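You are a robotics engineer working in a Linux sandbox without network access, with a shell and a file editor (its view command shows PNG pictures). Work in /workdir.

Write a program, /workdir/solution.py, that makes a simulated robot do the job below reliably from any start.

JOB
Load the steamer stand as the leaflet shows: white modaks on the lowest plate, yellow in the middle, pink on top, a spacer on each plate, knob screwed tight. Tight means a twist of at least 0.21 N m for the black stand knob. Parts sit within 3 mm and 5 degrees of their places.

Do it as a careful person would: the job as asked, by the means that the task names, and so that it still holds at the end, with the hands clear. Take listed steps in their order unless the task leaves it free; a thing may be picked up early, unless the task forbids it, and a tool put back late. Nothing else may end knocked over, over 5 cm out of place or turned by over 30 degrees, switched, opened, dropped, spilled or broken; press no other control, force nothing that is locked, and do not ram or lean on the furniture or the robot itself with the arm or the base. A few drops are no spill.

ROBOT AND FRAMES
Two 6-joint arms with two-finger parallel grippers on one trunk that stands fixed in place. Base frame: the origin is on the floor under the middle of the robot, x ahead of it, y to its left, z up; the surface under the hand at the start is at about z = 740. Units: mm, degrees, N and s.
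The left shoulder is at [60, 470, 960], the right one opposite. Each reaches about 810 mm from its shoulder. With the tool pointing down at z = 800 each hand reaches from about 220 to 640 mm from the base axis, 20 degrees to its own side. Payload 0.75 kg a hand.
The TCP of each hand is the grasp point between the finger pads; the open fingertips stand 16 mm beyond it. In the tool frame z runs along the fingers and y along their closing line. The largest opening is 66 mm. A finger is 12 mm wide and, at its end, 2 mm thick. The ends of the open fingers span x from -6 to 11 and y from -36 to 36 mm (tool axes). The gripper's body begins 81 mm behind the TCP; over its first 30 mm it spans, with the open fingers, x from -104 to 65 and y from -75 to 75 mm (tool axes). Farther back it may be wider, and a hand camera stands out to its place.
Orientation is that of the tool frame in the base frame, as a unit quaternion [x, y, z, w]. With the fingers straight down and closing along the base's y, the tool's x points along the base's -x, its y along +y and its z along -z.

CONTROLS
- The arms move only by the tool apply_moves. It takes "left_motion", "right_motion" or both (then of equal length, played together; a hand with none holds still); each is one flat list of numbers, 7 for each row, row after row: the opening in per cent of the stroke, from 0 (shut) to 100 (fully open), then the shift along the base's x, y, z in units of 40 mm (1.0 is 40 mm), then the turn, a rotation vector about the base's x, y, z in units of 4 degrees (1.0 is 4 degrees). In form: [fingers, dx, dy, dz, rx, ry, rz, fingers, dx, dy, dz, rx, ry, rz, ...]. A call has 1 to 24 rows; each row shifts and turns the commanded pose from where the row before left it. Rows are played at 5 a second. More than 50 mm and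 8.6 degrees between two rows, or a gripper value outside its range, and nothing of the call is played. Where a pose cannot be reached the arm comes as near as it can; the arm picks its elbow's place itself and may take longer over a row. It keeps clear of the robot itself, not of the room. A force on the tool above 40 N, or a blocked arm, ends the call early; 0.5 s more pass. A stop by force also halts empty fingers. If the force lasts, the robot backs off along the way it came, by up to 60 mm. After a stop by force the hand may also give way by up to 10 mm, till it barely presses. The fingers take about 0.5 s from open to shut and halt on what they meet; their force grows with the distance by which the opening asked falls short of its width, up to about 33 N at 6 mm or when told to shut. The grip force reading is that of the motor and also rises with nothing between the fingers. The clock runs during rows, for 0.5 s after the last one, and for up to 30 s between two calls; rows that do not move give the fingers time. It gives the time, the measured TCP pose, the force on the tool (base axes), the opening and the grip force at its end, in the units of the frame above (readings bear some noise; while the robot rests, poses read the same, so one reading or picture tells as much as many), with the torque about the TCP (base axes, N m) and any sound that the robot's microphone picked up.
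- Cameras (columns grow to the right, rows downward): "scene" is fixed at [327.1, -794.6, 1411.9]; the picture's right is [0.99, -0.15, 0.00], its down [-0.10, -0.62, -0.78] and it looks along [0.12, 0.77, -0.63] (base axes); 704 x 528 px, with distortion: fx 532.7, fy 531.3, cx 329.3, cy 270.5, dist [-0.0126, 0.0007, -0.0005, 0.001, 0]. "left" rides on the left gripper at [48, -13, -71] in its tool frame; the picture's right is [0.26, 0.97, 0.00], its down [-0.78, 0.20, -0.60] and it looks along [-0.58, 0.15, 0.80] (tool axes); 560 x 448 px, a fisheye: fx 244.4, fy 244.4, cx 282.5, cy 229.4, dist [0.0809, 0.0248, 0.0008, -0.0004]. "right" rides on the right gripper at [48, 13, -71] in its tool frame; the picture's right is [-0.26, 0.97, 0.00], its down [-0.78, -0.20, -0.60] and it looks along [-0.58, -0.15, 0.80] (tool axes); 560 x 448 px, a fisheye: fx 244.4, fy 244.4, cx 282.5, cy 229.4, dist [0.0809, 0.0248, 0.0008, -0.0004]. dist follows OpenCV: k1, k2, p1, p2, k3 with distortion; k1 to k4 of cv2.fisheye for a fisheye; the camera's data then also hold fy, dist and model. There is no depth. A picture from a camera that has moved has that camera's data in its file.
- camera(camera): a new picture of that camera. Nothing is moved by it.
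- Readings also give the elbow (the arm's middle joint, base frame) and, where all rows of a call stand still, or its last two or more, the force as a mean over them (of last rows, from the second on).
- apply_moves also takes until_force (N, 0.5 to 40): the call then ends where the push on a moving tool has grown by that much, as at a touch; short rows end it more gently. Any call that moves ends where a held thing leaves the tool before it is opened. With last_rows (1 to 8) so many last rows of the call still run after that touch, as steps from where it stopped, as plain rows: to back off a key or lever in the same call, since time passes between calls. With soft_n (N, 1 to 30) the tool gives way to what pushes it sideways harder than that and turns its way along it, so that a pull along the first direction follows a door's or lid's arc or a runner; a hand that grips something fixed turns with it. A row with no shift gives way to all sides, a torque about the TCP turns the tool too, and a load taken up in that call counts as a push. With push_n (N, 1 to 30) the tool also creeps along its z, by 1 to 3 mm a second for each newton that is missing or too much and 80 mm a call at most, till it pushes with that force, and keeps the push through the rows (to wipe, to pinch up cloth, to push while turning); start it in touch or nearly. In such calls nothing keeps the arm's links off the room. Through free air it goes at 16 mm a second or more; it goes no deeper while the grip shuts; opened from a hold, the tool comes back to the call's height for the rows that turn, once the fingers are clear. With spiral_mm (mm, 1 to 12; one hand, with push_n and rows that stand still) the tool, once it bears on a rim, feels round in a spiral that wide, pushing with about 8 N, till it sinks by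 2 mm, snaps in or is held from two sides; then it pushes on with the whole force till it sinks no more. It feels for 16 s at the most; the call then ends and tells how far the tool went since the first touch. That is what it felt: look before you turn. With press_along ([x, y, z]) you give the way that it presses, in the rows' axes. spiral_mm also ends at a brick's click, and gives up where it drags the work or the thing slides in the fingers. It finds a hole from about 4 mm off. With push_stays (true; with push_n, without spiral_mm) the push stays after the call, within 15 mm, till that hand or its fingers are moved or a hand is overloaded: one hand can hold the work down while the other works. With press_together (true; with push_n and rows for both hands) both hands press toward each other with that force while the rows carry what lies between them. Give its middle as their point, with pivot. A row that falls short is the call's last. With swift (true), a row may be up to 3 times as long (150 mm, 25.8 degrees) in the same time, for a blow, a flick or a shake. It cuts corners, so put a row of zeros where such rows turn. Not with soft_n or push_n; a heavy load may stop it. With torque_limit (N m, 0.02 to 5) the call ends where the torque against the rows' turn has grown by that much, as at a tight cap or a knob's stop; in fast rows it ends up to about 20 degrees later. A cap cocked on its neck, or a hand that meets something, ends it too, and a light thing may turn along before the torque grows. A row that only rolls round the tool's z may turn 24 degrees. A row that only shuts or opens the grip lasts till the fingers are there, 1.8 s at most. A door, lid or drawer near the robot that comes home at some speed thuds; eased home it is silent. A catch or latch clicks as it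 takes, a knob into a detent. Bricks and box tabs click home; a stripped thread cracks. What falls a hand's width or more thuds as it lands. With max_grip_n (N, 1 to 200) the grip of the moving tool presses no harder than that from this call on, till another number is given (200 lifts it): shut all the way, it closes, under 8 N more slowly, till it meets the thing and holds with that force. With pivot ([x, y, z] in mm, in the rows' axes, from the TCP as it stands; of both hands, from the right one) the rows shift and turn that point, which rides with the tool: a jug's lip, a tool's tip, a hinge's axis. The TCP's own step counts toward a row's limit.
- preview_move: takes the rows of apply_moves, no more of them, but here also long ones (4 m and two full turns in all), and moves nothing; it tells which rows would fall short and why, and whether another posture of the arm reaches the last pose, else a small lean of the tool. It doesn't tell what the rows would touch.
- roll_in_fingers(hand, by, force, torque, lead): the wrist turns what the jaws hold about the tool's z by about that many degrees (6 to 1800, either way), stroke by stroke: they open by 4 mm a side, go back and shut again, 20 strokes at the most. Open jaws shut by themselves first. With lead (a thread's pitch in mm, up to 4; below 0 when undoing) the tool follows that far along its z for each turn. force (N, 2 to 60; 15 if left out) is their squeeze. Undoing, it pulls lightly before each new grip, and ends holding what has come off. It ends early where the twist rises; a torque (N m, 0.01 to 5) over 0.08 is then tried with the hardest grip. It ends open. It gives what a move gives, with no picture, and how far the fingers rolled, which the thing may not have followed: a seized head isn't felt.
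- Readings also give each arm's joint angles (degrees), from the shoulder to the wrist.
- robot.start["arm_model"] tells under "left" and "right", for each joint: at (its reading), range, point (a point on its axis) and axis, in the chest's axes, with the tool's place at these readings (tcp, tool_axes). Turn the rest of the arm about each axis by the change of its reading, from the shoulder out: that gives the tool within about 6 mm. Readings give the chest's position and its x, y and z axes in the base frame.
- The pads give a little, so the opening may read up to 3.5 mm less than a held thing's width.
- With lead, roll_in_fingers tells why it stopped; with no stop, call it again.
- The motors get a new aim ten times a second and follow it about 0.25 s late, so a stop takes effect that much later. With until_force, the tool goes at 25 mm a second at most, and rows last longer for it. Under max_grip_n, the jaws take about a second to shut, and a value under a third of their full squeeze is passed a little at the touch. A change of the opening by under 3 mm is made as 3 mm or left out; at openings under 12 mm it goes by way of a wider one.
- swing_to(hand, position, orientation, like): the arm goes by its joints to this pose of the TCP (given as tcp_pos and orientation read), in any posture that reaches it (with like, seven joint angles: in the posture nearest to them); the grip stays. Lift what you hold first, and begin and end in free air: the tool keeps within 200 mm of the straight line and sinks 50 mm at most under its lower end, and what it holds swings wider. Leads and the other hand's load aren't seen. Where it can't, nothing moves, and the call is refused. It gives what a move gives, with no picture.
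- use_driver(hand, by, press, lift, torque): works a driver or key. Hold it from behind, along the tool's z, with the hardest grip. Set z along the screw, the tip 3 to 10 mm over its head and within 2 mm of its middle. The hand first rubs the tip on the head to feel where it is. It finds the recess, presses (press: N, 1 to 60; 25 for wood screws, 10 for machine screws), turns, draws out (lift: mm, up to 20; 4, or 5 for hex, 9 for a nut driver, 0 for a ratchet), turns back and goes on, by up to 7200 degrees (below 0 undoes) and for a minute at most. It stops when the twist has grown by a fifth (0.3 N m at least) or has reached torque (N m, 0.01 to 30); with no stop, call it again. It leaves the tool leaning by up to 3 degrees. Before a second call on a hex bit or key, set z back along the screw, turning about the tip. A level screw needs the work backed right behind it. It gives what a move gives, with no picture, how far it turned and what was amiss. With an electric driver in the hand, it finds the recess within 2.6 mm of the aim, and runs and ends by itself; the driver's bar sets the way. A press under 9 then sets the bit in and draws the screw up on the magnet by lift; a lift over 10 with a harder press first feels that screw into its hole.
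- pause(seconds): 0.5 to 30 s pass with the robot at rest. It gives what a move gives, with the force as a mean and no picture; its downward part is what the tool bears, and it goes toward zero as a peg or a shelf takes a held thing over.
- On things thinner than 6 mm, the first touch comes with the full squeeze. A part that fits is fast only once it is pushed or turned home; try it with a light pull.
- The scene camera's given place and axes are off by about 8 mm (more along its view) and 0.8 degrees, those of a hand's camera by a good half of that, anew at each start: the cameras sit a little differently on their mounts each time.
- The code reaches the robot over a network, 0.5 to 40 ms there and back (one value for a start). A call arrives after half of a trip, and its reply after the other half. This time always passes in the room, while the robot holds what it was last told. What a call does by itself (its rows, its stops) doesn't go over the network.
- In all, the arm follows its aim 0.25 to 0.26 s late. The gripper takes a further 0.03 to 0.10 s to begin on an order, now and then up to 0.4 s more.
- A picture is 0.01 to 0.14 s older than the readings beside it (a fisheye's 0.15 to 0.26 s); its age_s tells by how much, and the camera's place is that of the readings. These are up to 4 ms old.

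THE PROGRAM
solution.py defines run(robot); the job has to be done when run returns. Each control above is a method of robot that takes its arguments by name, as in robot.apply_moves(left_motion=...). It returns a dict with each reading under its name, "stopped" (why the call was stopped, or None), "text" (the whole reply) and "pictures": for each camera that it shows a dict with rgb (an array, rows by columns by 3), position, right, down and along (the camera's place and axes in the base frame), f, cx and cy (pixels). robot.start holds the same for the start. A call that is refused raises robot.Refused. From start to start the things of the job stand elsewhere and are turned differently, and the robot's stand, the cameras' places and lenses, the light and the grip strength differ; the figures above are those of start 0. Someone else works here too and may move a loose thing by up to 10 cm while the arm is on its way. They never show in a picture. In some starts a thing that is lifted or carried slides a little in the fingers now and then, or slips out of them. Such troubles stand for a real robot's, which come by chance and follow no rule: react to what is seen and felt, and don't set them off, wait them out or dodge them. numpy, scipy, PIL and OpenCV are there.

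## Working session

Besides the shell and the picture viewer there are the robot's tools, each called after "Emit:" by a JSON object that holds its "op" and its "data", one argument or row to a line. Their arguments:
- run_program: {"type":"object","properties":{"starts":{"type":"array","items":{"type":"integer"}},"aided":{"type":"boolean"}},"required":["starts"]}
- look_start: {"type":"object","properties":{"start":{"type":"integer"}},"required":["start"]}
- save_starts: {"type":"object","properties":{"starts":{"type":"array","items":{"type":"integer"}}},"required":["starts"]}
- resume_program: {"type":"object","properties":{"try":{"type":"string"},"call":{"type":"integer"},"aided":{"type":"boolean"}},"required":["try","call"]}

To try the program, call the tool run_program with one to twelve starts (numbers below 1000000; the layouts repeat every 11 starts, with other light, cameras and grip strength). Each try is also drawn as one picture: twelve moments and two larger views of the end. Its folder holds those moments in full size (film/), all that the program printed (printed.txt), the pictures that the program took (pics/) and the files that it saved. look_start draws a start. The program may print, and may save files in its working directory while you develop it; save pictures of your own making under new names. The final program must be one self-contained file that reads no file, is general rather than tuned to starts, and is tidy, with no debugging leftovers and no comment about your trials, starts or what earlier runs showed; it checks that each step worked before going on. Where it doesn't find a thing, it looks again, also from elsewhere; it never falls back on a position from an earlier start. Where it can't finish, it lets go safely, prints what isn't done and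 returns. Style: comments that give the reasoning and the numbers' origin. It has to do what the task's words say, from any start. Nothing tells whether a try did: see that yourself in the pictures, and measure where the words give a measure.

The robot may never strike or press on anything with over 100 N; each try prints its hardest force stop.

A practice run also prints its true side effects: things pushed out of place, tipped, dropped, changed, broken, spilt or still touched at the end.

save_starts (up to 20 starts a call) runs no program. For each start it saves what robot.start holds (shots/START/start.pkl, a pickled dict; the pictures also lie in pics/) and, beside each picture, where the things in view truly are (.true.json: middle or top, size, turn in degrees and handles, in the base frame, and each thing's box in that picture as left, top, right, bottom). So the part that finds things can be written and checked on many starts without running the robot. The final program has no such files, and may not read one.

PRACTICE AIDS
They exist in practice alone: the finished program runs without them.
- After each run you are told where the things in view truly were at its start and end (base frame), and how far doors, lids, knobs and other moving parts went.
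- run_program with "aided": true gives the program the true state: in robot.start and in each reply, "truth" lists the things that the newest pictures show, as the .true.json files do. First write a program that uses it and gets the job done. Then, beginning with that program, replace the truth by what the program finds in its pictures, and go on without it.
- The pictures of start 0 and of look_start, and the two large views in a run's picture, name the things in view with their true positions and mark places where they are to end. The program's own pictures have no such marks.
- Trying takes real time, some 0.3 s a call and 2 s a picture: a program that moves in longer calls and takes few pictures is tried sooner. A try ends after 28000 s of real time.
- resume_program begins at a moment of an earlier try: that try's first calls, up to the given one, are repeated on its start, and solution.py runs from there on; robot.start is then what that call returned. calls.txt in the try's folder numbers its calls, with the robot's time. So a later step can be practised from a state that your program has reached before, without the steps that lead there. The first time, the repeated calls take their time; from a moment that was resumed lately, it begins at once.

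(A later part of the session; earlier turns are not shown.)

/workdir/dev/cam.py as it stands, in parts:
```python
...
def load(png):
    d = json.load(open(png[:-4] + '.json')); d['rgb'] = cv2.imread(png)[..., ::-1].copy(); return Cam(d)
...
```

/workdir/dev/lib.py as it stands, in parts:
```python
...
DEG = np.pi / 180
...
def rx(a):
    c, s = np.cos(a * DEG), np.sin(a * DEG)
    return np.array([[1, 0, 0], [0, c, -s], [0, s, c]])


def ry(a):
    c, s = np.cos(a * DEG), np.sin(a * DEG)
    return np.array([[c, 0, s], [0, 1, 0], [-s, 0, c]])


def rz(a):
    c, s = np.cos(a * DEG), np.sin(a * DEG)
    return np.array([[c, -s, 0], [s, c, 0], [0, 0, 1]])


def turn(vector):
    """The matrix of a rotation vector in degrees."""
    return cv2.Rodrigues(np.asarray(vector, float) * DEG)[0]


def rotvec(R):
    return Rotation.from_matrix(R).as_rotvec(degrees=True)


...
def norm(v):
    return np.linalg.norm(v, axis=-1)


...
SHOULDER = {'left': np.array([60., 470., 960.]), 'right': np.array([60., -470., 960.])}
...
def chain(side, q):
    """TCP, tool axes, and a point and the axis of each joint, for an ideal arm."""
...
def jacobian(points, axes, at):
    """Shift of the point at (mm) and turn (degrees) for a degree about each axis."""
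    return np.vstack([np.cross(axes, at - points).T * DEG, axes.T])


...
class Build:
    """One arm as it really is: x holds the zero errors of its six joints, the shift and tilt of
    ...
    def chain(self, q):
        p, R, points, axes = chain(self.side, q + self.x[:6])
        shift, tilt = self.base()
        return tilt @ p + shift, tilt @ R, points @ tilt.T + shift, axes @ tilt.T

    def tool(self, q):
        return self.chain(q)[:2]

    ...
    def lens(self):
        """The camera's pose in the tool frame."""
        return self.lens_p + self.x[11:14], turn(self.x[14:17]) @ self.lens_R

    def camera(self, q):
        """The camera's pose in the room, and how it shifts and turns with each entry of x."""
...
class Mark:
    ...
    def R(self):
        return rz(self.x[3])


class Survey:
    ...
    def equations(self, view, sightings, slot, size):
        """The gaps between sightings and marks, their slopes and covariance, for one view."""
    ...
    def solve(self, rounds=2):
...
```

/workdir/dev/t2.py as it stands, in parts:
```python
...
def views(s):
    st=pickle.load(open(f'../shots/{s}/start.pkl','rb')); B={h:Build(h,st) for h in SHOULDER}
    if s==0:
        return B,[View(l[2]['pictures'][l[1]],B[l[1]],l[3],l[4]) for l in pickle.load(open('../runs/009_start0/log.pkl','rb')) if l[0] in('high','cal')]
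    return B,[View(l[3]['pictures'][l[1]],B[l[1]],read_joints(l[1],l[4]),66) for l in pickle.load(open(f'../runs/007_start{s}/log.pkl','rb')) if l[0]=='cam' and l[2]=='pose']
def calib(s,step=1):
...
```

```bash
cd /workdir/dev; cat > t6.py <<'E'
from lib import *
import pickle
from scipy.optimize import least_squares
np.set_printoptions(precision=2, suppress=True, linewidth=200)
out=pickle.load(open('ba.pkl','rb'))
def pix(X,f,c,k):
    r=np.hypot(X[:,0],X[:,1]); a=np.arctan2(r,X[:,2]); return X[:,:2]*(a*np.polyval([*k[::-1],1],a*a)/r)[:,None]*f+c
for s,h in ((6,'left'),(0,'left'),(0,'right')):
    B,M,D0=out[s]; D=[d for d in D0 if d['h']==h]; b=B[h]; x0=b.x.copy(); vids=sorted({d['vid'] for d in D}); print('==',s,h)
    sig=np.r_[Build.SPREAD,[1,1,.3,.3]*3,np.tile([.03,.03,.03,.15,.15,.15],len(vids))]
    def r(u):
        x=u*sig; b.x=x[:17]; E=[]
        for d in D:
            k=29+6*vids.index(d['vid']); p,R=b.tool(d['q']+x[k:k+6]); lp,lR=b.lens(); m=M[d['m']]+x[17+4*d['m']:21+4*d['m']]
            X=(d['X']@rz(m[3]+90*d['k']).T+m[:3]-p-R@lp)@(R@lR); E.append(pix(X,d['f'],d['c'],d['dist'])-d['uv'])
        return np.r_[np.vstack(E).ravel()/.2,u]
    u0=np.zeros(len(sig)); u0[:17]=x0/sig[:17]
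    o=least_squares(r,u0,loss='soft_l1',max_nfev=6); x=o.x*sig; print('rms',np.sqrt(np.mean(np.minimum(o.fun[:-len(sig)]*.2,2)**2)),x[:17])
    for i,v in enumerate(vids):
        d=[d for d in D if d['vid']==v][0]; print(d['q'].round(0),'tau',d['tau'][3:],'dir',d['d'].astype(int),'dq',x[29+6*i:35+6*i])
E
python3 t6.py
```

```text
== 6 left
rms 0.3066467865307979 [ 0.14  0.31 -0.32 -4.09 -4.57 -3.72  0.9   1.44  0.72 -0.25  0.07  2.79 -0.44  2.4  -0.56 -0.11 -0.11]
[-51.  22.  95.  -2.  61.  21.] tau [ 0.05  0.13 -0.  ] dir [0 0 0 0 0 0] dq [-0.    0.    0.   -0.01  0.03 -0.  ]
[-58.  22.  90.   3.  59. -11.] tau [-0.04  0.2   0.  ] dir [-1 -1 -1  1 -1 -1] dq [0.   0.   0.   0.02 0.05 0.01]
[-59.  22.  91.   5.  55. -20.] tau [-0.07  0.22  0.  ] dir [-1  1  1  1 -1 -1] dq [-0.    0.    0.   -0.02  0.03 -0.01]
[-58.  36.  79.   4.  60. -30.] tau [-0.08  0.14  0.  ] dir [ 1  1 -1 -1  1 -1] dq [ 0.   -0.   -0.    0.01 -0.04  0.  ]
[-54.  39.  76.  -1.  59. -33.] tau [-0.05  0.16 -0.01] dir [ 1  1 -1 -1 -1 -1] dq [ 0. -0. -0.  0. -0.  0.]
[-57.  40.  66.   1.  78. -20.] tau [-0.04  0.06  0.  ] dir [-1  1 -1  1  1  1] dq [ 0.   -0.    0.    0.05  0.01 -0.01]
[-55.  42.  61.  -1.  79.  23.] tau [ 0.05  0.09 -0.  ] dir [ 1  1 -1 -1  1  1] dq [ 0.    0.    0.    0.01  0.05 -0.03]
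[-28.  42.  63. -14.  47.  27.] tau [ 0.13  0.35 -0.  ] dir [ 1  1  1 -1 -1  1] dq [0.   0.   0.   0.07 0.01 0.03]
[-30.  40.  77. -13.  33.  22.] tau [ 0.09  0.37 -0.  ] dir [-1 -1  1  1 -1 -1] dq [ 0.01 -0.01 -0.    0.08 -0.08  0.01]
[-34.  45.  67.   1.  34.  -1.] tau [-0.    0.42 -0.  ] dir [-1  1 -1  1  1 -1] dq [-0.   -0.   -0.    0.   -0.05  0.03]
[-21.  45.  64.   8.  51.  -1.] tau [-0.05  0.3   0.02] dir [ 1  1 -1  1  1  1] dq [-0.01 -0.   -0.   -0.07 -0.04 -0.01]
[-18.  42.  64.  -3.  56. -28.] tau [-0.03  0.27 -0.02] dir [ 1 -1  1 -1  1 -1] dq [ 0.   -0.01 -0.01  0.01 -0.09 -0.01]
[-23.  45.  69.  21.  38. -37.] tau [-0.15  0.32  0.  ] dir [-1  1  1  1 -1 -1] dq [-0.01  0.   -0.   -0.07 -0.07 -0.  ]
[-22.  45.  74.  14.  34. -94.] tau [-0.17  0.26 -0.05] dir [ 1  0  1 -1 -1 -1] dq [-0.01 -0.   -0.01 -0.01 -0.1   0.01]
[-26.  52.  45.  11.  72. -55.] tau [-0.19  0.16 -0.  ] dir [-1  1 -1 -1  1  1] dq [-0.    0.01  0.01 -0.06  0.11  0.01]
[-38.  53.  49.  11.  50. -22.] tau [-0.11  0.36  0.  ] dir [-1  1  1  1 -1  1] dq [ 0.   -0.    0.    0.    0.04 -0.03]
[-26.  52.  46. -13.  67.  37.] tau [ 0.18  0.23 -0.  ] dir [ 1 -1 -1 -1  1  1] dq [ 0.01  0.    0.    0.11  0.02 -0.04]
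[-15.  61.  36.  -2.  80.  19.] tau [ 0.06  0.15 -0.  ] dir [ 1  1 -1  1  1 -1] dq [ 0.    0.01  0.01  0.04  0.09 -0.01]
[ -9.  51.  43.  -5.  76. 111.] tau [0.15 0.07 0.02] dir [ 1 -1  1 -1 -1  1] dq [-0.    0.    0.   -0.02  0.03 -0.01]
[-29.  44.  63.  -3.  48. 100.] tau [0.12 0.23 0.05] dir [-1 -1  1  1 -1 -1] dq [ 0.   -0.   -0.    0.01 -0.04 -0.  ]
[-48.  26.  95.  -9.  48. 104.] tau [0.15 0.09 0.03] dir [-1 -1  1 -1  0  1] dq [-0.   -0.   -0.   -0.05 -0.01  0.01]
[-44.  20. 101.  -2.  42.  98.] tau [0.1  0.15 0.03] dir [ 1 -1  1  1 -1 -1] dq [-0.   -0.    0.   -0.03  0.02  0.01]
[-38.  19. 102. -12.  50.  85.] tau [0.17 0.1  0.01] dir [ 1 -1  0 -1  1 -1] dq [-0.01  0.   -0.   -0.04  0.02  0.03]
[-49.  17. 111. -11.  30.  80.] tau [0.13 0.23 0.04] dir [-1 -1  1  1 -1 -1] dq [-0.   -0.   -0.   -0.01  0.01  0.01]
[-49.  19. 106. -13.  40.  35.] tau [ 0.11  0.24 -0.  ] dir [ 0  1 -1 -1  1 -1] dq [ 0.    0.    0.    0.03 -0.01 -0.  ]
[-48.  11. 105. -11.  51.  35.] tau [ 0.12  0.21 -0.  ] dir [ 1 -1 -1  1  1  0] dq [-0.    0.    0.   -0.    0.03  0.02]
[-50.  33.  89. -12.  45.  38.] tau [ 0.12  0.2  -0.  ] dir [-1  1 -1 -1 -1  1] dq [-0.   -0.   -0.   -0.02 -0.05  0.01]
[-59.  33.  90.  11.  45.  52.] tau [0.01 0.19 0.03] dir [-1  0  1  1  0  1] dq [-0.    0.   -0.   -0.04 -0.01  0.  ]
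[-55.  31.  95.   1.  41.  -3.] tau [-0.01  0.24  0.  ] dir [ 1 -1  1 -1 -1 -1] dq [ 0.   -0.   -0.01  0.01 -0.07  0.  ]
[-64.  25. 111.  45.  26.  33.] tau [-0.05  0.16  0.05] dir [-1 -1  1  1 -1  1] dq [ 0.    0.01  0.01 -0.03  0.11 -0.01]
== 0 left
rms 0.3285678034305387 [ 1.24  0.18 -0.03 -0.75  3.56  1.27  2.2   0.46 -2.59  0.21 -0.19 -0.83 -3.3  -6.44  0.17 -0.14  0.08]
[-15. -15. 117.   0.  79.  -0.] tau [-0.   0.1  0. ] dir [0 0 0 0 0 0] dq [-0.   -0.   -0.   -0.03 -0.02  0.03]
[-6. 11. 88.  1. 63. -1.] tau [-0.01  0.29  0.  ] dir [ 1  1 -1  1 -1 -1] dq [ 0.    0.    0.    0.04  0.05 -0.01]
[-33.  28.  62.   1.  71.  -4.] tau [-0.02  0.29 -0.  ] dir [-1  1 -1  0  1 -1] dq [ 0.01  0.01  0.01  0.05  0.17 -0.06]
[-49.   8.  90.   1.  73.  -1.] tau [-0.01  0.2   0.  ] dir [-1 -1  1 -1  1  1] dq [-0.   -0.   -0.    0.03 -0.05  0.03]
[-43.  16. 106.   1.  44.  -2.] tau [-0.01  0.25  0.  ] dir [ 1  1  1  1 -1 -1] dq [ 0.    0.    0.   -0.01  0.04 -0.02]
[-21.  16. 124. -59.  29. 103.] tau [ 0.21 -0.07  0.  ] dir [ 1  1  1 -1 -1  1] dq [ 0.    0.   -0.    0.01 -0.07 -0.  ]
[-37.  15. 105.  -1.  41.  95.] tau [0.1  0.18 0.04] dir [-1 -1 -1  1  1 -1] dq [-0.    0.01  0.01 -0.02  0.11  0.03]
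[-47.  16. 104.   2.  42. -97.] tau [-0.11  0.17 -0.03] dir [-1  1 -1  1  1 -1] dq [-0.   -0.   -0.01  0.02 -0.11  0.03]
[-39.  14. 106.  -0.  35. 152.] tau [0.05 0.15 0.02] dir [ 1 -1  1 -1 -1  1] dq [-0.   -0.   -0.   -0.06 -0.   -0.01]
[-9. 31. 96.  1. 19. -2.] tau [-0.    0.42  0.  ] dir [ 1  1 -1  1 -1 -1] dq [-0.01 -0.01 -0.01 -0.06 -0.13 -0.02]
[-29.  47.  65.  -0.  34.  -1.] tau [-0.    0.42 -0.  ] dir [-1  1 -1 -1  1  1] dq [0.   0.   0.   0.03 0.01 0.  ]
== 0 right
rms 0.20917530881687738 [ 0.72  0.21  0.57  0.83 -3.59  0.05 -2.39 -1.98  1.59  0.38 -0.17  2.    0.71 -4.79  0.07  0.29 -0.  ]
[40. 28. 61.  0. 75. -0.] tau [-0.    0.26  0.  ] dir [ 1  1 -1  1  1 -1] dq [ 0.    0.    0.    0.02  0.05 -0.02]
[52. 24. 67. -0. 86. -3.] tau [-0.    0.14 -0.  ] dir [ 1 -1  1 -1  1 -1] dq [-0.    0.   -0.   -0.05 -0.01  0.02]
[59. 52. 45. -1. 66.  0.] tau [ 0.01  0.28 -0.  ] dir [ 1  1 -1 -1 -1  1] dq [-0.01  0.01  0.01 -0.07  0.15  0.01]
[ 47.  55.  52.  31.  55. -63.] tau [-0.31  0.18  0.  ] dir [-1  1  1  1 -1 -1] dq [-0.   -0.   -0.    0.01 -0.04  0.03]
[62. 46. 54. -3. 53. 94.] tau [0.13 0.26 0.05] dir [ 1 -1  1 -1 -1  1] dq [-0.   -0.01 -0.01 -0.06 -0.18 -0.04]
[ 55.  50.  47.   1.  61. -95.] tau [-0.12  0.21 -0.04] dir [-1  1 -1  1  1 -1] dq [ 0.01 -0.   -0.    0.12  0.01 -0.03]
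[ 59.  52.  41.  -1.  60. 150.] tau [0.06 0.18 0.03] dir [ 1  1 -1 -1 -1  1] dq [0.   0.   0.   0.03 0.02 0.03]
```

```bash
cd /workdir/dev; cat > t7.py <<'E'
from lib import *
import pickle
np.set_printoptions(precision=2, suppress=True, linewidth=200)
out=pickle.load(open('ba.pkl','rb'))
for s,h in ((6,'left'),(0,'left'),(0,'right')):
    B,M,D0=out[s]; D=[d for d in D0 if d['h']==h]; b=B[h]; print('==',s,h,M)
    for d in D:
        p,R,_=b.camera(d['q']); m=M[d['m']]
        print(d['vid'],d['m'],d['q'].round(0),'n',len(d['X']),'dist',norm(d['lp']).round(),'gap',p+R@d['lp']-m[:3],'rot',rotvec(R@d['lR']@rz(-m[3]-90*d['k'])))
E
python3 t7.py
```

```text
== 6 left [array([397.43,  26.  , 741.99,   0.97]), array([711.17, 267.99, 742.03, -10.14]), array([690.66,  69.45, 741.98, -26.22])]
0 0 [-51.  22.  95.  -2.  61.  21.] n 24 dist 256.0 gap [-0.16  0.27  0.63] rot [ 0.09  0.05 -0.03]
1 0 [-58.  22.  90.   3.  59. -11.] n 24 dist 270.0 gap [-0.   -0.31  0.15] rot [-0.02 -0.05  0.01]
1 1 [-58.  22.  90.   3.  59. -11.] n 16 dist 529.0 gap [-0.52  0.18  0.37] rot [ 0.11 -0.14  0.02]
2 0 [-59.  22.  91.   5.  55. -20.] n 24 dist 262.0 gap [0.04 0.13 0.44] rot [-0.13 -0.03 -0.02]
3 0 [-58.  36.  79.   4.  60. -30.] n 20 dist 197.0 gap [-0.18 -0.01  0.11] rot [-0.07 -0.01  0.01]
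4 0 [-54.  39.  76.  -1.  59. -33.] n 20 dist 179.0 gap [ 0.04 -0.2   0.02] rot [-0.11  0.04  0.  ]
5 0 [-57.  40.  66.   1.  78. -20.] n 20 dist 223.0 gap [-0.19 -0.42  0.19] rot [-0.13  0.08 -0.05]
6 0 [-55.  42.  61.  -1.  79.  23.] n 24 dist 218.0 gap [ 0.3  -0.24 -0.04] rot [ 0.09  0.05 -0.05]
6 2 [-55.  42.  61.  -1.  79.  23.] n 22 dist 410.0 gap [-0.35 -0.29  0.85] rot [ 0.04 -0.17  0.05]
7 2 [-28.  42.  63. -14.  47.  27.] n 24 dist 262.0 gap [-0.35 -0.32  0.32] rot [-0.26  0.11 -0.09]
7 1 [-28.  42.  63. -14.  47.  27.] n 16 dist 269.0 gap [-0.49 -0.25  0.05] rot [-0.04  0.16  0.07]
8 2 [-30.  40.  77. -13.  33.  22.] n 23 dist 250.0 gap [-0.79 -0.54 -0.24] rot [-0.26  0.13 -0.17]
8 1 [-30.  40.  77. -13.  33.  22.] n 19 dist 254.0 gap [-1.01 -0.51 -0.4 ] rot [-0.08  0.14  0.02]
9 2 [-34.  45.  67.   1.  34.  -1.] n 24 dist 227.0 gap [-0.13  0.25 -0.26] rot [-0.08  0.1   0.01]
9 1 [-34.  45.  67.   1.  34.  -1.] n 17 dist 271.0 gap [-0.77  0.09  0.03] rot [0.06 0.17 0.11]
10 1 [-21.  45.  64.   8.  51.  -1.] n 24 dist 203.0 gap [-0.26  0.56 -0.07] rot [-0.04  0.07 -0.12]
10 2 [-21.  45.  64.   8.  51.  -1.] n 20 dist 276.0 gap [-0.06  0.27 -0.64] rot [-0.   -0.05 -0.05]
11 1 [-18.  42.  64.  -3.  56. -28.] n 24 dist 234.0 gap [-0.7  -0.08 -0.43] rot [-0.1   0.   -0.09]
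11 2 [-18.  42.  64.  -3.  56. -28.] n 18 dist 286.0 gap [-0.66 -0.04 -0.58] rot [-0.01 -0.08 -0.01]
12 1 [-23.  45.  69.  21.  38. -37.] n 24 dist 188.0 gap [-0.19  1.07 -0.19] rot [-0.01 -0.03 -0.01]
13 1 [-22.  45.  74.  14.  34. -94.] n 24 dist 189.0 gap [-0.2   0.45 -0.37] rot [ 0.07 -0.12  0.11]
14 1 [-26.  52.  45.  11.  72. -55.] n 22 dist 240.0 gap [ 1.4  -0.42  0.35] rot [ 0.05 -0.04 -0.17]
14 2 [-26.  52.  45.  11.  72. -55.] n 16 dist 240.0 gap [ 1.18 -0.22 -0.47] rot [ 0.11 -0.22 -0.11]
15 2 [-38.  53.  49.  11.  50. -22.] n 23 dist 224.0 gap [ 0.47 -0.08 -0.18] rot [ 0.03 -0.03 -0.08]
15 1 [-38.  53.  49.  11.  50. -22.] n 18 dist 298.0 gap [ 0.37 -0.18  0.31] rot [ 0.1   0.03 -0.02]
16 2 [-26.  52.  46. -13.  67.  37.] n 24 dist 255.0 gap [-0.07 -1.05 -0.1 ] rot [-0.19  0.18 -0.25]
16 1 [-26.  52.  46. -13.  67.  37.] n 17 dist 240.0 gap [ 0.68 -1.12 -0.6 ] rot [-0.02  0.14 -0.1 ]
17 1 [-15.  61.  36.  -2.  80.  19.] n 24 dist 191.0 gap [ 2.54 -0.98  0.32] rot [-0.14  0.09 -0.41]
18 1 [ -9.  51.  43.  -5.  76. 111.] n 24 dist 257.0 gap [ 0.41  0.13 -0.07] rot [-0.01  0.11 -0.19]
18 2 [ -9.  51.  43.  -5.  76. 111.] n 23 dist 399.0 gap [-0.35  0.22  0.05] rot [-0.04  0.03 -0.18]
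19 2 [-29.  44.  63.  -3.  48. 100.] n 24 dist 255.0 gap [-0.16  0.13 -0.31] rot [ 0.09  0.03 -0.05]
20 0 [-48.  26.  95.  -9.  48. 104.] n 24 dist 213.0 gap [ 0.36  0.21 -0.19] rot [ 0.09 -0.02  0.06]
21 0 [-44.  20. 101.  -2.  42.  98.] n 23 dist 252.0 gap [ 0.36  0.22 -0.1 ] rot [ 0.07 -0.09  0.1 ]
22 2 [-38.  19. 102. -12.  50.  85.] n 24 dist 376.0 gap [-0.4   0.47  0.24] rot [ 0.1  -0.04  0.15]
22 0 [-38.  19. 102. -12.  50.  85.] n 24 dist 272.0 gap [-0.21  0.38  0.08] rot [ 0.08 -0.05  0.05]
23 0 [-49.  17. 111. -11.  30.  80.] n 24 dist 229.0 gap [0.06 0.31 0.03] rot [ 0.13 -0.    0.08]
24 0 [-49.  19. 106. -13.  40.  35.] n 24 dist 234.0 gap [-0.49 -0.06  0.08] rot [-0.02  0.03 -0.01]
25 0 [-48.  11. 105. -11.  51.  35.] n 24 dist 292.0 gap [-0.26  0.07  0.14] rot [0.06 0.09 0.01]
25 2 [-48.  11. 105. -11.  51.  35.] n 20 dist 463.0 gap [-1.66  0.74  1.14] rot [0.09 0.08 0.02]
26 0 [-50.  33.  89. -12.  45.  38.] n 23 dist 167.0 gap [-0.21  0.2   0.  ] rot [-0.02  0.08  0.03]
27 0 [-59.  33.  90.  11.  45.  52.] n 24 dist 166.0 gap [0.47 0.22 0.05] rot [ 0.09 -0.05  0.06]
28 0 [-55.  31.  95.   1.  41.  -3.] n 22 dist 180.0 gap [-0.37  0.24 -0.24] rot [0.03 0.1  0.06]
29 0 [-64.  25. 111.  45.  26.  33.] n 23 dist 189.0 gap [ 1.01 -0.41  0.5 ] rot [-0.09 -0.27  0.18]
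== 0 left [array([673.34, 387.32, 742.07,  10.72]), array([688.6 , 140.44, 741.94, -39.03]), array([431.33, 154.44, 741.99, -32.1 ])]
0 0 [-15. -15. 117.   0.  79.  -0.] n 22 dist 528.0 gap [-2.26  0.01  1.25] rot [ 0.38  0.33 -0.06]
1 0 [-6. 11. 88.  1. 63. -1.] n 24 dist 390.0 gap [ 0.53 -0.52 -0.18] rot [-0.   -0.09 -0.05]
1 1 [-6. 11. 88.  1. 63. -1.] n 21 dist 487.0 gap [ 0.47 -0.64 -0.43] rot [-0.02 -0.16 -0.01]
2 0 [-33.  28.  62.   1.  71.  -4.] n 23 dist 426.0 gap [ 2.08 -1.7   0.13] rot [-0.17 -0.12  0.16]
2 1 [-33.  28.  62.   1.  71.  -4.] n 24 dist 399.0 gap [ 1.65 -1.79  1.9 ] rot [-0.38 -0.04 -0.04]
3 2 [-49.   8.  90.   1.  73.  -1.] n 24 dist 364.0 gap [-0.58  0.09  0.17] rot [0.05 0.24 0.03]
3 0 [-49.   8.  90.   1.  73.  -1.] n 24 dist 545.0 gap [-0.7   0.48 -0.38] rot [0.07 0.02 0.14]
4 2 [-43.  16. 106.   1.  44.  -2.] n 24 dist 231.0 gap [ 0.03 -0.2   0.23] rot [-0.17  0.05 -0.01]
4 0 [-43.  16. 106.   1.  44.  -2.] n 20 dist 433.0 gap [-0.67 -0.5   0.69] rot [-0.09 -0.13 -0.09]
5 2 [-21.  16. 124. -59.  29. 103.] n 23 dist 220.0 gap [ 0.  -0.5  0.3] rot [-0.13  0.04 -0.03]
6 1 [-37.  15. 105.  -1.  41.  95.] n 24 dist 362.0 gap [1.06 0.07 0.54] rot [ 0.   -0.15  0.02]
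6 2 [-37.  15. 105.  -1.  41.  95.] n 24 dist 243.0 gap [ 0.82 -0.03  0.31] rot [ 0.18 -0.03  0.03]
7 2 [-47.  16. 104.   2.  42. -97.] n 24 dist 240.0 gap [-1.11  0.43 -0.34] rot [ 0.06 -0.01 -0.02]
7 0 [-47.  16. 104.   2.  42. -97.] n 21 dist 477.0 gap [ 0.28  0.89 -1.27] rot [ 0.23  0.04 -0.09]
8 2 [-39.  14. 106.  -0.  35. 152.] n 21 dist 242.0 gap [ 0.78  1.22 -0.31] rot [ 0.15 -0.27 -0.02]
9 0 [-9. 31. 96.  1. 19. -2.] n 24 dist 202.0 gap [-0.55  0.85 -0.83] rot [0.03 0.22 0.04]
9 1 [-9. 31. 96.  1. 19. -2.] n 21 dist 328.0 gap [ 0.19  0.23 -1.71] rot [0.07 0.12 0.05]
10 1 [-29.  47.  65.  -0.  34.  -1.] n 22 dist 200.0 gap [-0.24  0.26  0.15] rot [-0.08  0.1   0.06]
== 0 right [array([673.34, 387.32, 742.07,  10.72]), array([688.6 , 140.44, 741.94, -39.03]), array([431.33, 154.44, 741.99, -32.1 ])]
13 2 [40. 28. 61.  0. 75. -0.] n 24 dist 440.0 gap [ 0.42 -0.14  0.59] rot [ 0.07 -0.01  0.04]
13 1 [40. 28. 61.  0. 75. -0.] n 23 dist 508.0 gap [-0.52 -1.    1.57] rot [-0.37  0.28 -0.06]
14 2 [52. 24. 67. -0. 86. -3.] n 20 dist 440.0 gap [-0.87 -0.48  1.03] rot [0.21 0.13 0.04]
15 2 [59. 52. 45. -1. 66.  0.] n 24 dist 253.0 gap [0.12 1.13 0.53] rot [ 0.17 -0.05 -0.09]
16 2 [ 47.  55.  52.  31.  55. -63.] n 23 dist 221.0 gap [-0.33 -0.2  -0.07] rot [-0.12 -0.07  0.01]
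16 1 [ 47.  55.  52.  31.  55. -63.] n 23 dist 335.0 gap [-0.38  0.2   0.16] rot [-0.03 -0.05  0.07]
17 2 [62. 46. 54. -3. 53. 94.] n 24 dist 268.0 gap [-0.89 -0.91 -0.63] rot [0.02 0.24 0.03]
17 1 [62. 46. 54. -3. 53. 94.] n 17 dist 452.0 gap [ 1.38 -1.   -2.57] rot [ 0.27 -0.52 -0.13]
18 2 [ 55.  50.  47.   1.  61. -95.] n 24 dist 260.0 gap [ 0.81 -0.36 -0.45] rot [ 0.06 -0.2  -0.1 ]
18 0 [ 55.  50.  47.   1.  61. -95.] n 21 dist 496.0 gap [ 1.29 -0.14 -0.71] rot [-0.08  0.12  0.18]
19 2 [ 59.  52.  41.  -1.  60. 150.] n 24 dist 261.0 gap [ 0.26 -0.02  0.19] rot [-0.08 -0.1  -0.02]
19 1 [ 59.  52.  41.  -1.  60. 150.] n 23 dist 396.0 gap [ 0.11 -0.02  0.46] rot [-0.13 -0.07 -0.07]
```

```bash
cd /workdir/dev; cat > t8.py <<'E'
from t2 import *
from scipy.optimize import minimize
import os
def levers(h,q):
    p,R,P,A=chain(h,q); e,w=P[2],P[3]
    pts=[(P[0]+(e-P[0])*.65,.8,1),(e+(w-e)*.45,.65,2),(w+(p-w)*.4+R[:,0]*-15,.75,5)]
    t=np.zeros(6)
    for c,m,last in pts:
        for k in range(last+1): t[k]+=np.cross((c-P[k])/1000,[0,0,-9.81*m])@A[k]
    return t
sets=[]
if not os.path.exists('ev.pkl'):
  for s in (0,6,8):
    B,V,S,marks=calib(s); size=sum(len(o.x) for o in S.builds+S.marks)
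    for h in B:
        Y=[];J0=[];C=[];GG=[];F={}; prev=None
        for v in V:
            if v.build is not B[h]: continue
            d=np.zeros(6) if prev is None else np.sign(v.q-prev)*(np.abs(v.q-prev)>.3); prev=v.q
            L=[(m,f) for m,f in S.views.get(v,[]) if f.sharp>=16]
            if not L: continue
            gaps,J,G,blocks=S.equations(v,L,S.slot,size); G=np.vstack(G)
            Y.append(np.concatenate(gaps)); J0.append(np.vstack(J)); C.append(block_diag(*blocks)); GG.append(G@S.VIEW_SCATTER@G.T)
            p,R,P,A=v.build.chain(v.q); eye=v.build.camera(v.q)[0]; Jq=G@jacobian(P,A,eye); tau=levers(h,v.q); q=v.q
            R1=rz(q[0]);R2=R1@ry(q[1]);R3=R2@ry(q[2]-90);R4=R3@rx(q[3]);R5=R4@ry(q[4]); FR=[R1,R2,R3,R4,R5]
            f={'gain':Jq*q*DEG,'quad':Jq*((q-[0,30,80,0,50,0])*DEG)**2,'sin1':np.hstack([Jq*np.sin(q*DEG),Jq*np.cos(q*DEG)]),'sin2':np.hstack([Jq*np.sin(2*q*DEG),Jq*np.cos(2*q*DEG)]),'sin4':np.hstack([Jq*np.sin(4*q*DEG),Jq*np.cos(4*q*DEG)]),
               'flex':Jq*tau*[0,1,1,5,5,5],'sgn':Jq*np.tanh(tau/.02),'dir':Jq*d,
               'tilt':np.hstack([G@jacobian(np.array([P[k+1]]*3),FR[k].T,eye) for k in range(5)]),'shift':np.hstack([G[:,:3]@FR[k] for k in range(5)])}
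            for k in f: F.setdefault(k,[]).append(f[k])
            F.setdefault('_q',[]).append((q,eye,R,G,Jq))
        sp=np.full(size,10.); sp[S.slot[B[h]]]=Build.SPREAD
        for m in marks: sp[S.slot[m]][2]=.3
        Q=F.pop('_q')
        sets.append(((s,h),np.concatenate(Y),np.vstack(J0)*sp,block_diag(*C),block_diag(*GG),{k:np.vstack(x) for k,x in F.items()},Q))
  pickle.dump(sets,open('ev.pkl','wb'))
sets=pickle.load(open('ev.pkl','rb'))
def nll(K,y): L=np.linalg.cholesky(K); z=np.linalg.solve(L,y); return .5*z@z+np.log(np.diag(L)).sum()
if __name__=='__main__':
  for key,y,J0,C,GG,F,Q in sets:
    K0=J0@J0.T+C*.5
    def best(Kx):
        return min((nll(K0+GG*b*b+Kx*a*a,y),a,b) for a in (0,.03,.1,.3,1,3,10) for b in (.1,.25,.5,1,2))
    b0=best(0*K0); print(key,'base %.1f scatter %.2f'%(b0[0],b0[2]),'|',' '.join('%s %.0f (%g,%g)'%(k,(r:=best(F[k]@F[k].T))[0]-b0[0],r[1],r[2]) for k in F))
E
python3 t8.py
```

```text
(0, 'left') base -17.6 scatter 2.00 | gain 0 (0,2) quad 0 (0,2) sin1 -1 (0.1,1) sin2 -2 (0.1,1) sin4 -1 (0.03,1) flex 0 (0,2) sgn 0 (0,2) dir 0 (0,2) tilt 0 (0,2) shift 0 (0,2)
(0, 'right') base 6.3 scatter 1.00 | gain 0 (0,1) quad 0 (0,1) sin1 0 (0,1) sin2 -0 (0.1,1) sin4 -2 (0.1,1) flex -0 (0.1,1) sgn -1 (0.1,1) dir -2 (0.03,1) tilt 0 (0,1) shift -1 (3,1)
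(6, 'left') base -160.4 scatter 2.00 | gain -1 (0.1,2) quad 0 (0,2) sin1 -7 (0.3,1) sin2 -9 (0.1,1) sin4 -7 (0.1,1) flex -0 (0.03,2) sgn 0 (0,2) dir 0 (0,2) tilt -15 (0.3,1) shift -34 (1,1)
(6, 'right') base -198.4 scatter 0.50 | gain 0 (0,0.5) quad 0 (0,0.5) sin1 0 (0,0.5) sin2 0 (0,0.5) sin4 0 (0,0.5) flex 0 (0,0.5) sgn 0 (0,0.5) dir 0 (0,0.5) tilt 0 (0,0.5) shift 0 (0,0.5)
(8, 'left') base -262.4 scatter 0.50 | gain 0 (0,0.5) quad 0 (0,0.5) sin1 0 (0,0.5) sin2 0 (0,0.5) sin4 0 (0,0.5) flex 0 (0,0.5) sgn 0 (0,0.5) dir 0 (0,0.5) tilt 0 (0,0.5) shift -0 (0.1,0.5)
(8, 'right') base -178.4 scatter 0.50 | gain 0 (0,0.5) quad -1 (0.03,0.5) sin1 -1 (0.03,0.5) sin2 0 (0,0.5) sin4 0 (0,0.5) flex 0 (0,0.5) sgn 0 (0,0.5) dir 0 (0,0.5) tilt -4 (0.03,0.5) shift -2 (0.1,0.5)
```

```bash
cd /workdir/dev; cat > t9.py <<'E'
from t8 import *
for key,y,J0,C,GG,F,Q in sets:
    if key not in ((6,'left'),(0,'left'),(0,'right')): continue
    K0=J0@J0.T+C*.5+GG*.25; b0=nll(K0,y); print(key,b0)
    cols=[(k,i) for k in F for i in range(F[k].shape[1])]; sc={'shift':5,'tilt':1}
    chosen=[]; K=K0.copy()
    for it in range(5):
        r=sorted((nll(K+np.outer(F[k][:,i],F[k][:,i])*sc.get(k,1)**2,y),k,i) for k,i in cols)
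        print('  ',[(round(a-b0),k,i) for a,k,i in r[:6]]); a,k,i=r[0]; K+=np.outer(F[k][:,i],F[k][:,i])*sc.get(k,1)**2; chosen.append((k,i))
    w=np.linalg.solve(K,y); print('  values',[(k,i,round(-sc.get(k,1)**2*F[k][:,i]@w,2)) for k,i in chosen],'chi/n',y@w/len(y))
E
python3 t9.py
```

```text
(0, 'left') 72.45509136161887
   [(-37, 'sin4', 4), (-34, 'sin1', 4), (-31, 'sin2', 10), (-29, 'gain', 4), (-26, 'sin1', 10), (-15, 'sin4', 2)]
   [(-47, 'tilt', 0), (-46, 'sin1', 2), (-46, 'tilt', 8), (-46, 'sin4', 8), (-45, 'sin2', 8), (-44, 'sin1', 1)]
   [(-54, 'sin1', 2), (-53, 'sin2', 8), (-53, 'sin4', 8), (-52, 'sin1', 11), (-51, 'quad', 5), (-51, 'sin1', 1)]
   [(-63, 'flex', 4), (-61, 'gain', 4), (-60, 'sin2', 10), (-60, 'sin1', 10), (-58, 'sin1', 11), (-58, 'sin1', 4)]
   [(-69, 'sin1', 11), (-68, 'quad', 5), (-66, 'gain', 4), (-66, 'sin1', 10), (-66, 'sin2', 10), (-65, 'sin4', 11)]
  values [('sin4', 4, np.float64(-0.19)), ('tilt', 0, np.float64(-0.23)), ('sin1', 2, np.float64(-0.96)), ('flex', 4, np.float64(0.15)), ('sin1', 11, np.float64(0.1))] chi/n 2.0138358685980213
(0, 'right') 35.46845495521671
   [(-21, 'sin2', 10), (-21, 'sin1', 4), (-17, 'sin4', 4), (-14, 'sin4', 10), (-14, 'gain', 4), (-12, 'sin1', 10)]
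   [(-29, 'sin4', 4), (-29, 'quad', 4), (-28, 'sin2', 4), (-27, 'sin1', 10), (-27, 'gain', 4), (-27, 'shift', 6)]
   [(-32, 'sin2', 0), (-31, 'sin4', 6), (-30, 'shift', 0), (-30, 'sin1', 6), (-30, 'sin2', 1), (-30, 'dir', 3)]
   [(-33, 'flex', 3), (-33, 'sgn', 3), (-32, 'tilt', 8), (-32, 'sin1', 9), (-32, 'sin4', 3), (-32, 'tilt', 5)]
   [(-33, 'sin2', 1), (-33, 'flex', 0), (-33, 'sgn', 0), (-33, 'sgn', 4), (-33, 'sin1', 4), (-33, 'tilt', 6)]
  values [('sin2', 10, np.float64(-0.44)), ('sin4', 4, np.float64(-0.37)), ('sin2', 0, np.float64(0.57)), ('flex', 3, np.float64(-0.11)), ('sin2', 1, np.float64(-0.41))] chi/n 1.0978984719023128
(6, 'left') 64.50292161060077
   [(-90, 'shift', 5), (-86, 'shift', 3), (-71, 'tilt', 12), (-46, 'shift', 11), (-44, 'tilt', 7), (-44, 'shift', 8)]
   [(-142, 'tilt', 12), (-139, 'sin4', 2), (-130, 'quad', 2), (-129, 'tilt', 14), (-119, 'tilt', 0), (-119, 'sin4', 3)]
   [(-191, 'sin4', 2), (-179, 'quad', 2), (-167, 'sin4', 3), (-162, 'sin2', 3), (-160, 'sin2', 2), (-158, 'sin1', 3)]
   [(-211, 'sin4', 3), (-203, 'sin2', 3), (-201, 'flex', 3), (-200, 'sin1', 3), (-199, 'gain', 3), (-196, 'shift', 6)]
   [(-216, 'shift', 0), (-216, 'dir', 1), (-216, 'shift', 6), (-216, 'shift', 9), (-215, 'shift', 10), (-215, 'shift', 13)]
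  values [('shift', 5, np.float64(-2.43)), ('tilt', 12, np.float64(3.02)), ('sin4', 2, np.float64(0.07)), ('sin4', 3, np.float64(-0.11)), ('shift', 0, np.float64(-1.21))] chi/n 2.476152414305456
```

```bash
cd /workdir/dev; cat > t10.py <<'E'
from lib import *
import pickle
from scipy.optimize import least_squares
np.set_printoptions(precision=2, suppress=True, linewidth=200)
out=pickle.load(open('ba.pkl','rb'))
def pix(X,f,c,k):
    r=np.hypot(X[:,0],X[:,1]); a=np.arctan2(r,X[:,2]); return X[:,:2]*(a*np.polyval([*k[::-1],1],a*a)/r)[:,None]*f+c
def tool(h,q,x,mode):
    if mode in('joint','joint+hand'): p,R=chain(h,q+x[:6])[:2]
    elif mode=='first':
        p,R,P,A=chain(h,q); t=jacobian(P,A,p)@x[:6]; p=p+t[:3]; R=turn(t[3:])@R
    elif mode=='neg':
        qq=q+x[:6]
        p,R,P,A=chain(h,q); t=jacobian(*chain(h,qq)[2:],chain(h,qq)[0])@x[:6]; p=p+t[:3]; R=turn(t[3:])@R
    elif mode=='tipfix':
        p0=chain(h,q)[0]; p,R=chain(h,q+x[:6])[:2]; p=p+(p0-p)*x[17]
    elif mode=='armfix':
        p0=chain(h,q)[0]; p,R,P,A=chain(h,q+x[:6]); d=np.linalg.solve(jacobian(P,A,p)[:3,:3],p0-p)*x[17]; p,R=chain(h,q+x[:6]+np.r_[d,0,0,0])[:2]
    elif mode=='worldrot':
        p,R=chain(h,q+x[:6])[:2]; R=turn(x[17:20]*3)@R
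    elif mode=='wsin':
        p,R=chain(h,q+x[:6]+np.r_[0,0,0,x[17:20]*np.sin(q[3:]*DEG)+x[20:23]*np.cos(q[3:]*DEG)]*3)[:2]
    T=turn([*x[9:11],0]); return SHOULDER[h]+x[6:9]+T@(p-SHOULDER[h]),T@R
for s in out:
  B,M,D0=out[s]
  for h in ('left','right'):
    D=[d for d in D0 if d['h']==h]; b=B[h]; x0=b.x.copy(); print('==',s,h,len(D))
    for mode in ('joint','first','neg','tipfix','armfix','worldrot','wsin'):
        sig=np.r_[Build.SPREAD,[.5]*6,[3,3,.3,1]*3]
        def r(u):
            x=u*sig; b.x=x[:17]; E=[]; lp,lR=b.lens()
            for d in D:
                p,R=tool(h,d['q'],x,mode); m=M[d['m']]+x[23+4*d['m']:27+4*d['m']]
                X=(d['X']@rz(m[3]+90*d['k']).T+m[:3]-p-R@lp)@(R@lR); E.append(pix(X,d['f'],d['c'],d['dist'])-d['uv'])
            e=np.vstack(E).ravel()/.4
            return np.r_[e/(1+e*e/9)**.25,u]
        u0=np.zeros(len(sig)); u0[:17]=x0/sig[:17]
        o=least_squares(r,u0,method='lm',max_nfev=8*len(sig)); x=o.x*sig
        print('%-9s'%mode,'cost %.0f px rms %.3f'%(o.cost,.4*np.sqrt(np.mean(o.fun[:-len(sig)]**2))),x[:6],x[6:9],x[11:14],x[17:23])
E
python3 t10.py
```

```text
== 0 left 18
joint     cost 725 px rms 0.528 [ 1.19  0.19 -0.27 -0.74  3.68  1.21] [ 0.9   1.98 -2.64] [-1.43 -3.77 -5.93] [0. 0. 0. 0. 0. 0.]
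first     cost 749 px rms 0.533 [-0.57  0.2  -0.3  -0.73  3.7   1.09] [ 8.29 17.88 -2.85] [-1.4  -3.57 -6.38] [0. 0. 0. 0. 0. 0.]
neg       cost 700 px rms 0.518 [ 1.92  0.25 -0.19 -0.65  3.58  1.38] [-1.74 -4.3  -1.06] [-1.47 -4.03 -4.58] [0. 0. 0. 0. 0. 0.]
tipfix    cost 582 px rms 0.469 [-0.99  1.13 -0.83 -0.87  4.11  1.09] [ 6.76 20.92 -1.94] [-0.23 -4.76 -4.67] [0.25 0.   0.   0.   0.   0.  ]
armfix    cost 724 px rms 0.528 [ 1.28  0.21 -0.31 -0.74  3.75  1.22] [ 0.55  1.46 -2.7 ] [-1.32 -3.82 -6.01] [0.02 0.   0.   0.   0.   0.  ]
worldrot  cost 523 px rms 0.447 [ 1.18  1.44 -0.77 -0.63  3.63  1.01] [ 0.06  2.81 -4.72] [ 0.61 -5.57 -6.1 ] [-0.06  0.36 -0.08  0.    0.    0.  ]
wsin      cost 509 px rms 0.440 [ 1.23  0.3  -0.28  3.71  2.17  1.32] [ 2.23  1.38 -3.31] [-0.33 -4.02 -7.29] [ 0.83  0.48  0.   -1.48  0.27 -0.02]
== 0 right 12
joint     cost 311 px rms 0.426 [ 0.36  1.27  0.12  0.88 -4.04 -0.47] [-7.35 -2.95 13.56] [ 1.52 -0.2  -0.4 ] [0. 0. 0. 0. 0. 0.]
first     cost 311 px rms 0.425 [ 0.    1.23  0.15  0.85 -4.06 -0.92] [-11.52   0.38  13.34] [ 1.48  0.18 -0.92] [0. 0. 0. 0. 0. 0.]
neg       cost 310 px rms 0.424 [ 0.82  1.29  0.12  0.86 -4.03  0.07] [-1.88 -7.07 13.84] [ 1.62 -0.61  0.16] [0. 0. 0. 0. 0. 0.]
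tipfix    cost 297 px rms 0.406 [-1.07  1.46 -0.01  0.84 -3.59 -0.31] [-29.93  10.42  17.61] [1.68 0.07 1.18] [-0.41  0.    0.    0.    0.    0.  ]
armfix    cost 311 px rms 0.425 [ 0.3   1.4   0.03  0.87 -3.94 -0.48] [-8.   -2.96 14.15] [ 1.56 -0.15 -0.42] [-0.05  0.    0.    0.    0.    0.  ]
worldrot  cost 252 px rms 0.364 [-0.03  3.5  -1.35  1.23 -3.9   0.57] [-12.95  -5.     4.64] [ 1.88  0.62 -1.49] [-0.45  0.06  0.5   0.    0.    0.  ]
wsin      cost 82 px rms 0.189 [ 0.78  1.33  0.53 -2.31 -9.95  0.2 ] [-2.57 -2.94  9.68] [ 2.09  0.48 -1.77] [ 0.21  1.98  0.02  1.03  0.55 -0.02]
== 6 left 43
joint     cost 1172 px rms 0.444 [ 0.16  0.57 -0.42 -4.12 -4.6  -3.75] [0.32 2.06 1.  ] [ 2.31 -0.53  2.61] [0. 0. 0. 0. 0. 0.]
first     cost 1249 px rms 0.455 [ 0.72  0.36 -0.34 -4.07 -4.61 -1.05] [-2.2  -2.93  1.64] [ 1.77 -2.84  1.84] [0. 0. 0. 0. 0. 0.]
neg       cost 1136 px rms 0.419 [-4.14  0.28 -0.45 -3.79 -4.67 -6.99] [28.68 39.21 -2.7 ] [3.3  1.84 2.8 ] [0. 0. 0. 0. 0. 0.]
tipfix    cost 1057 px rms 0.418 [ 2.07  0.52 -0.46 -3.94 -4.28 -4.07] [-12.57 -16.99  -0.61] [ 2.81 -0.5   2.1 ] [-0.14  0.    0.    0.    0.    0.  ]
armfix    cost 1153 px rms 0.441 [ 0.49  0.58 -0.43 -4.02 -4.44 -3.86] [-1.91 -0.84  1.01] [ 2.44 -0.42  2.55] [-0.06  0.    0.    0.    0.    0.  ]
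worldrot  cost 971 px rms 0.403 [ 0.18  1.25 -0.88 -4.23 -4.59 -4.06] [-0.81  3.15 -3.6 ] [ 2.82 -0.88  1.56] [ 0.17  0.15 -0.14  0.    0.    0.  ]
wsin      cost 786 px rms 0.364 [ 0.16  0.23 -0.45 -4.53 -3.94 -3.74] [ 1.53  1.   -2.29] [ 3.02 -0.54  1.34] [-0.18 -0.03 -0.02  0.13 -0.13  0.01]
== 6 right 26
joint     cost 140 px rms 0.192 [-0.55  1.   -0.52 -1.94  0.43  2.99] [-0.8  -1.85 -3.63] [-0.36 -2.57  1.8 ] [0. 0. 0. 0. 0. 0.]
first     cost 141 px rms 0.192 [-0.43  1.03 -0.54 -1.94  0.43  3.02] [ 0.23 -2.86 -3.73] [-0.29 -2.58  1.69] [0. 0. 0. 0. 0. 0.]
neg       cost 142 px rms 0.193 [-0.66  0.96 -0.5  -1.93  0.43  2.77] [-1.72 -0.84 -3.52] [-0.44 -2.42  1.92] [0. 0. 0. 0. 0. 0.]
tipfix    cost 139 px rms 0.191 [-0.52  1.03 -0.55 -1.97  0.44  2.99] [-0.34 -2.26 -3.84] [-0.34 -2.63  1.79] [0.03 0.   0.   0.   0.   0.  ]
armfix    cost 140 px rms 0.192 [-0.56  1.01 -0.53 -1.96  0.44  3.  ] [-0.79 -1.84 -3.68] [-0.36 -2.61  1.8 ] [0.02 0.   0.   0.   0.   0.  ]
worldrot  cost 139 px rms 0.190 [-0.55  1.13 -0.56 -1.94  0.43  2.98] [-0.83 -1.98 -4.2 ] [-0.25 -2.51  1.74] [-0.02  0.02 -0.    0.    0.    0.  ]
wsin      cost 134 px rms 0.187 [-0.54  1.02 -0.52 -1.84  0.52  2.94] [-0.73 -1.75 -3.8 ] [-0.29 -2.63  1.79] [-0.02 -0.01 -0.   -0.03 -0.01  0.02]
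== 8 left 35
joint     cost 172 px rms 0.181 [-0.13  0.27 -0.1  -2.19  0.24  2.33] [ 1.86  0.76 -2.64] [-1.7  -0.18  8.67] [0. 0. 0. 0. 0. 0.]
first     cost 169 px rms 0.179 [-0.38  0.28 -0.12 -2.19  0.23  2.18] [ 3.29  2.91 -2.79] [-1.66 -0.07  8.5 ] [0. 0. 0. 0. 0. 0.]
neg       cost 178 px rms 0.184 [-0.02  0.27 -0.08 -2.18  0.24  2.19] [ 1.22 -0.18 -2.34] [-1.67 -0.03  8.91] [0. 0. 0. 0. 0. 0.]
tipfix    cost 170 px rms 0.180 [-0.19  0.27 -0.09 -2.16  0.23  2.32] [ 2.29  1.32 -2.55] [-1.68 -0.1   8.67] [-0.03  0.    0.    0.    0.    0.  ]
armfix    cost 171 px rms 0.180 [-0.13  0.26 -0.09 -2.15  0.23  2.3 ] [ 1.94  0.83 -2.56] [-1.67 -0.11  8.7 ] [-0.03  0.    0.    0.    0.    0.  ]
worldrot  cost 168 px rms 0.179 [-0.15  0.25 -0.08 -2.15  0.25  2.4 ] [ 2.    0.71 -2.37] [-1.71 -0.06  8.63] [-0.02 -0.01  0.04  0.    0.    0.  ]
wsin      cost 157 px rms 0.173 [-0.13  0.24 -0.1  -2.38  0.14  2.28] [ 1.91  0.75 -2.94] [-1.74 -0.24  8.3 ] [0.05 0.03 0.02 0.07 0.01 0.02]
== 8 right 33
joint     cost 169 px rms 0.190 [-0.55  0.29 -0.   -0.78  2.25  2.47] [-2.55 -0.81 -1.6 ] [ 4.99 -0.75 -2.24] [0. 0. 0. 0. 0. 0.]
first     cost 155 px rms 0.182 [-0.16  0.18  0.01 -0.8   2.26  2.84] [ 1.11 -3.98 -1.92] [ 4.96 -0.96 -2.34] [0. 0. 0. 0. 0. 0.]
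neg       cost 181 px rms 0.192 [-1.71  0.2   0.03 -0.81  2.24  1.16] [-13.58   9.33  -1.59] [ 4.78  0.39 -2.03] [0. 0. 0. 0. 0. 0.]
tipfix    cost 169 px rms 0.190 [-0.51  0.33 -0.   -0.79  2.26  2.47] [-2.04 -1.31 -1.7 ] [ 5.02 -0.76 -2.21] [0.02 0.   0.   0.   0.   0.  ]
armfix    cost 169 px rms 0.190 [-0.53  0.27  0.01 -0.78  2.22  2.46] [-2.4  -0.85 -1.55] [ 4.97 -0.75 -2.24] [-0.02  0.    0.    0.    0.    0.  ]
worldrot  cost 163 px rms 0.187 [-0.55  0.53 -0.04 -0.77  2.22  2.51] [-2.73 -1.03 -2.28] [ 5.07 -0.73 -2.3 ] [-0.02  0.04  0.01  0.    0.    0.  ]
wsin      cost 151 px rms 0.180 [-0.54  0.37  0.09 -0.82  2.32  2.5 ] [-1.7  -0.18 -1.74] [ 5.13 -0.76 -2.38] [-0.01 -0.01  0.02  0.02 -0.04 -0.01]
```

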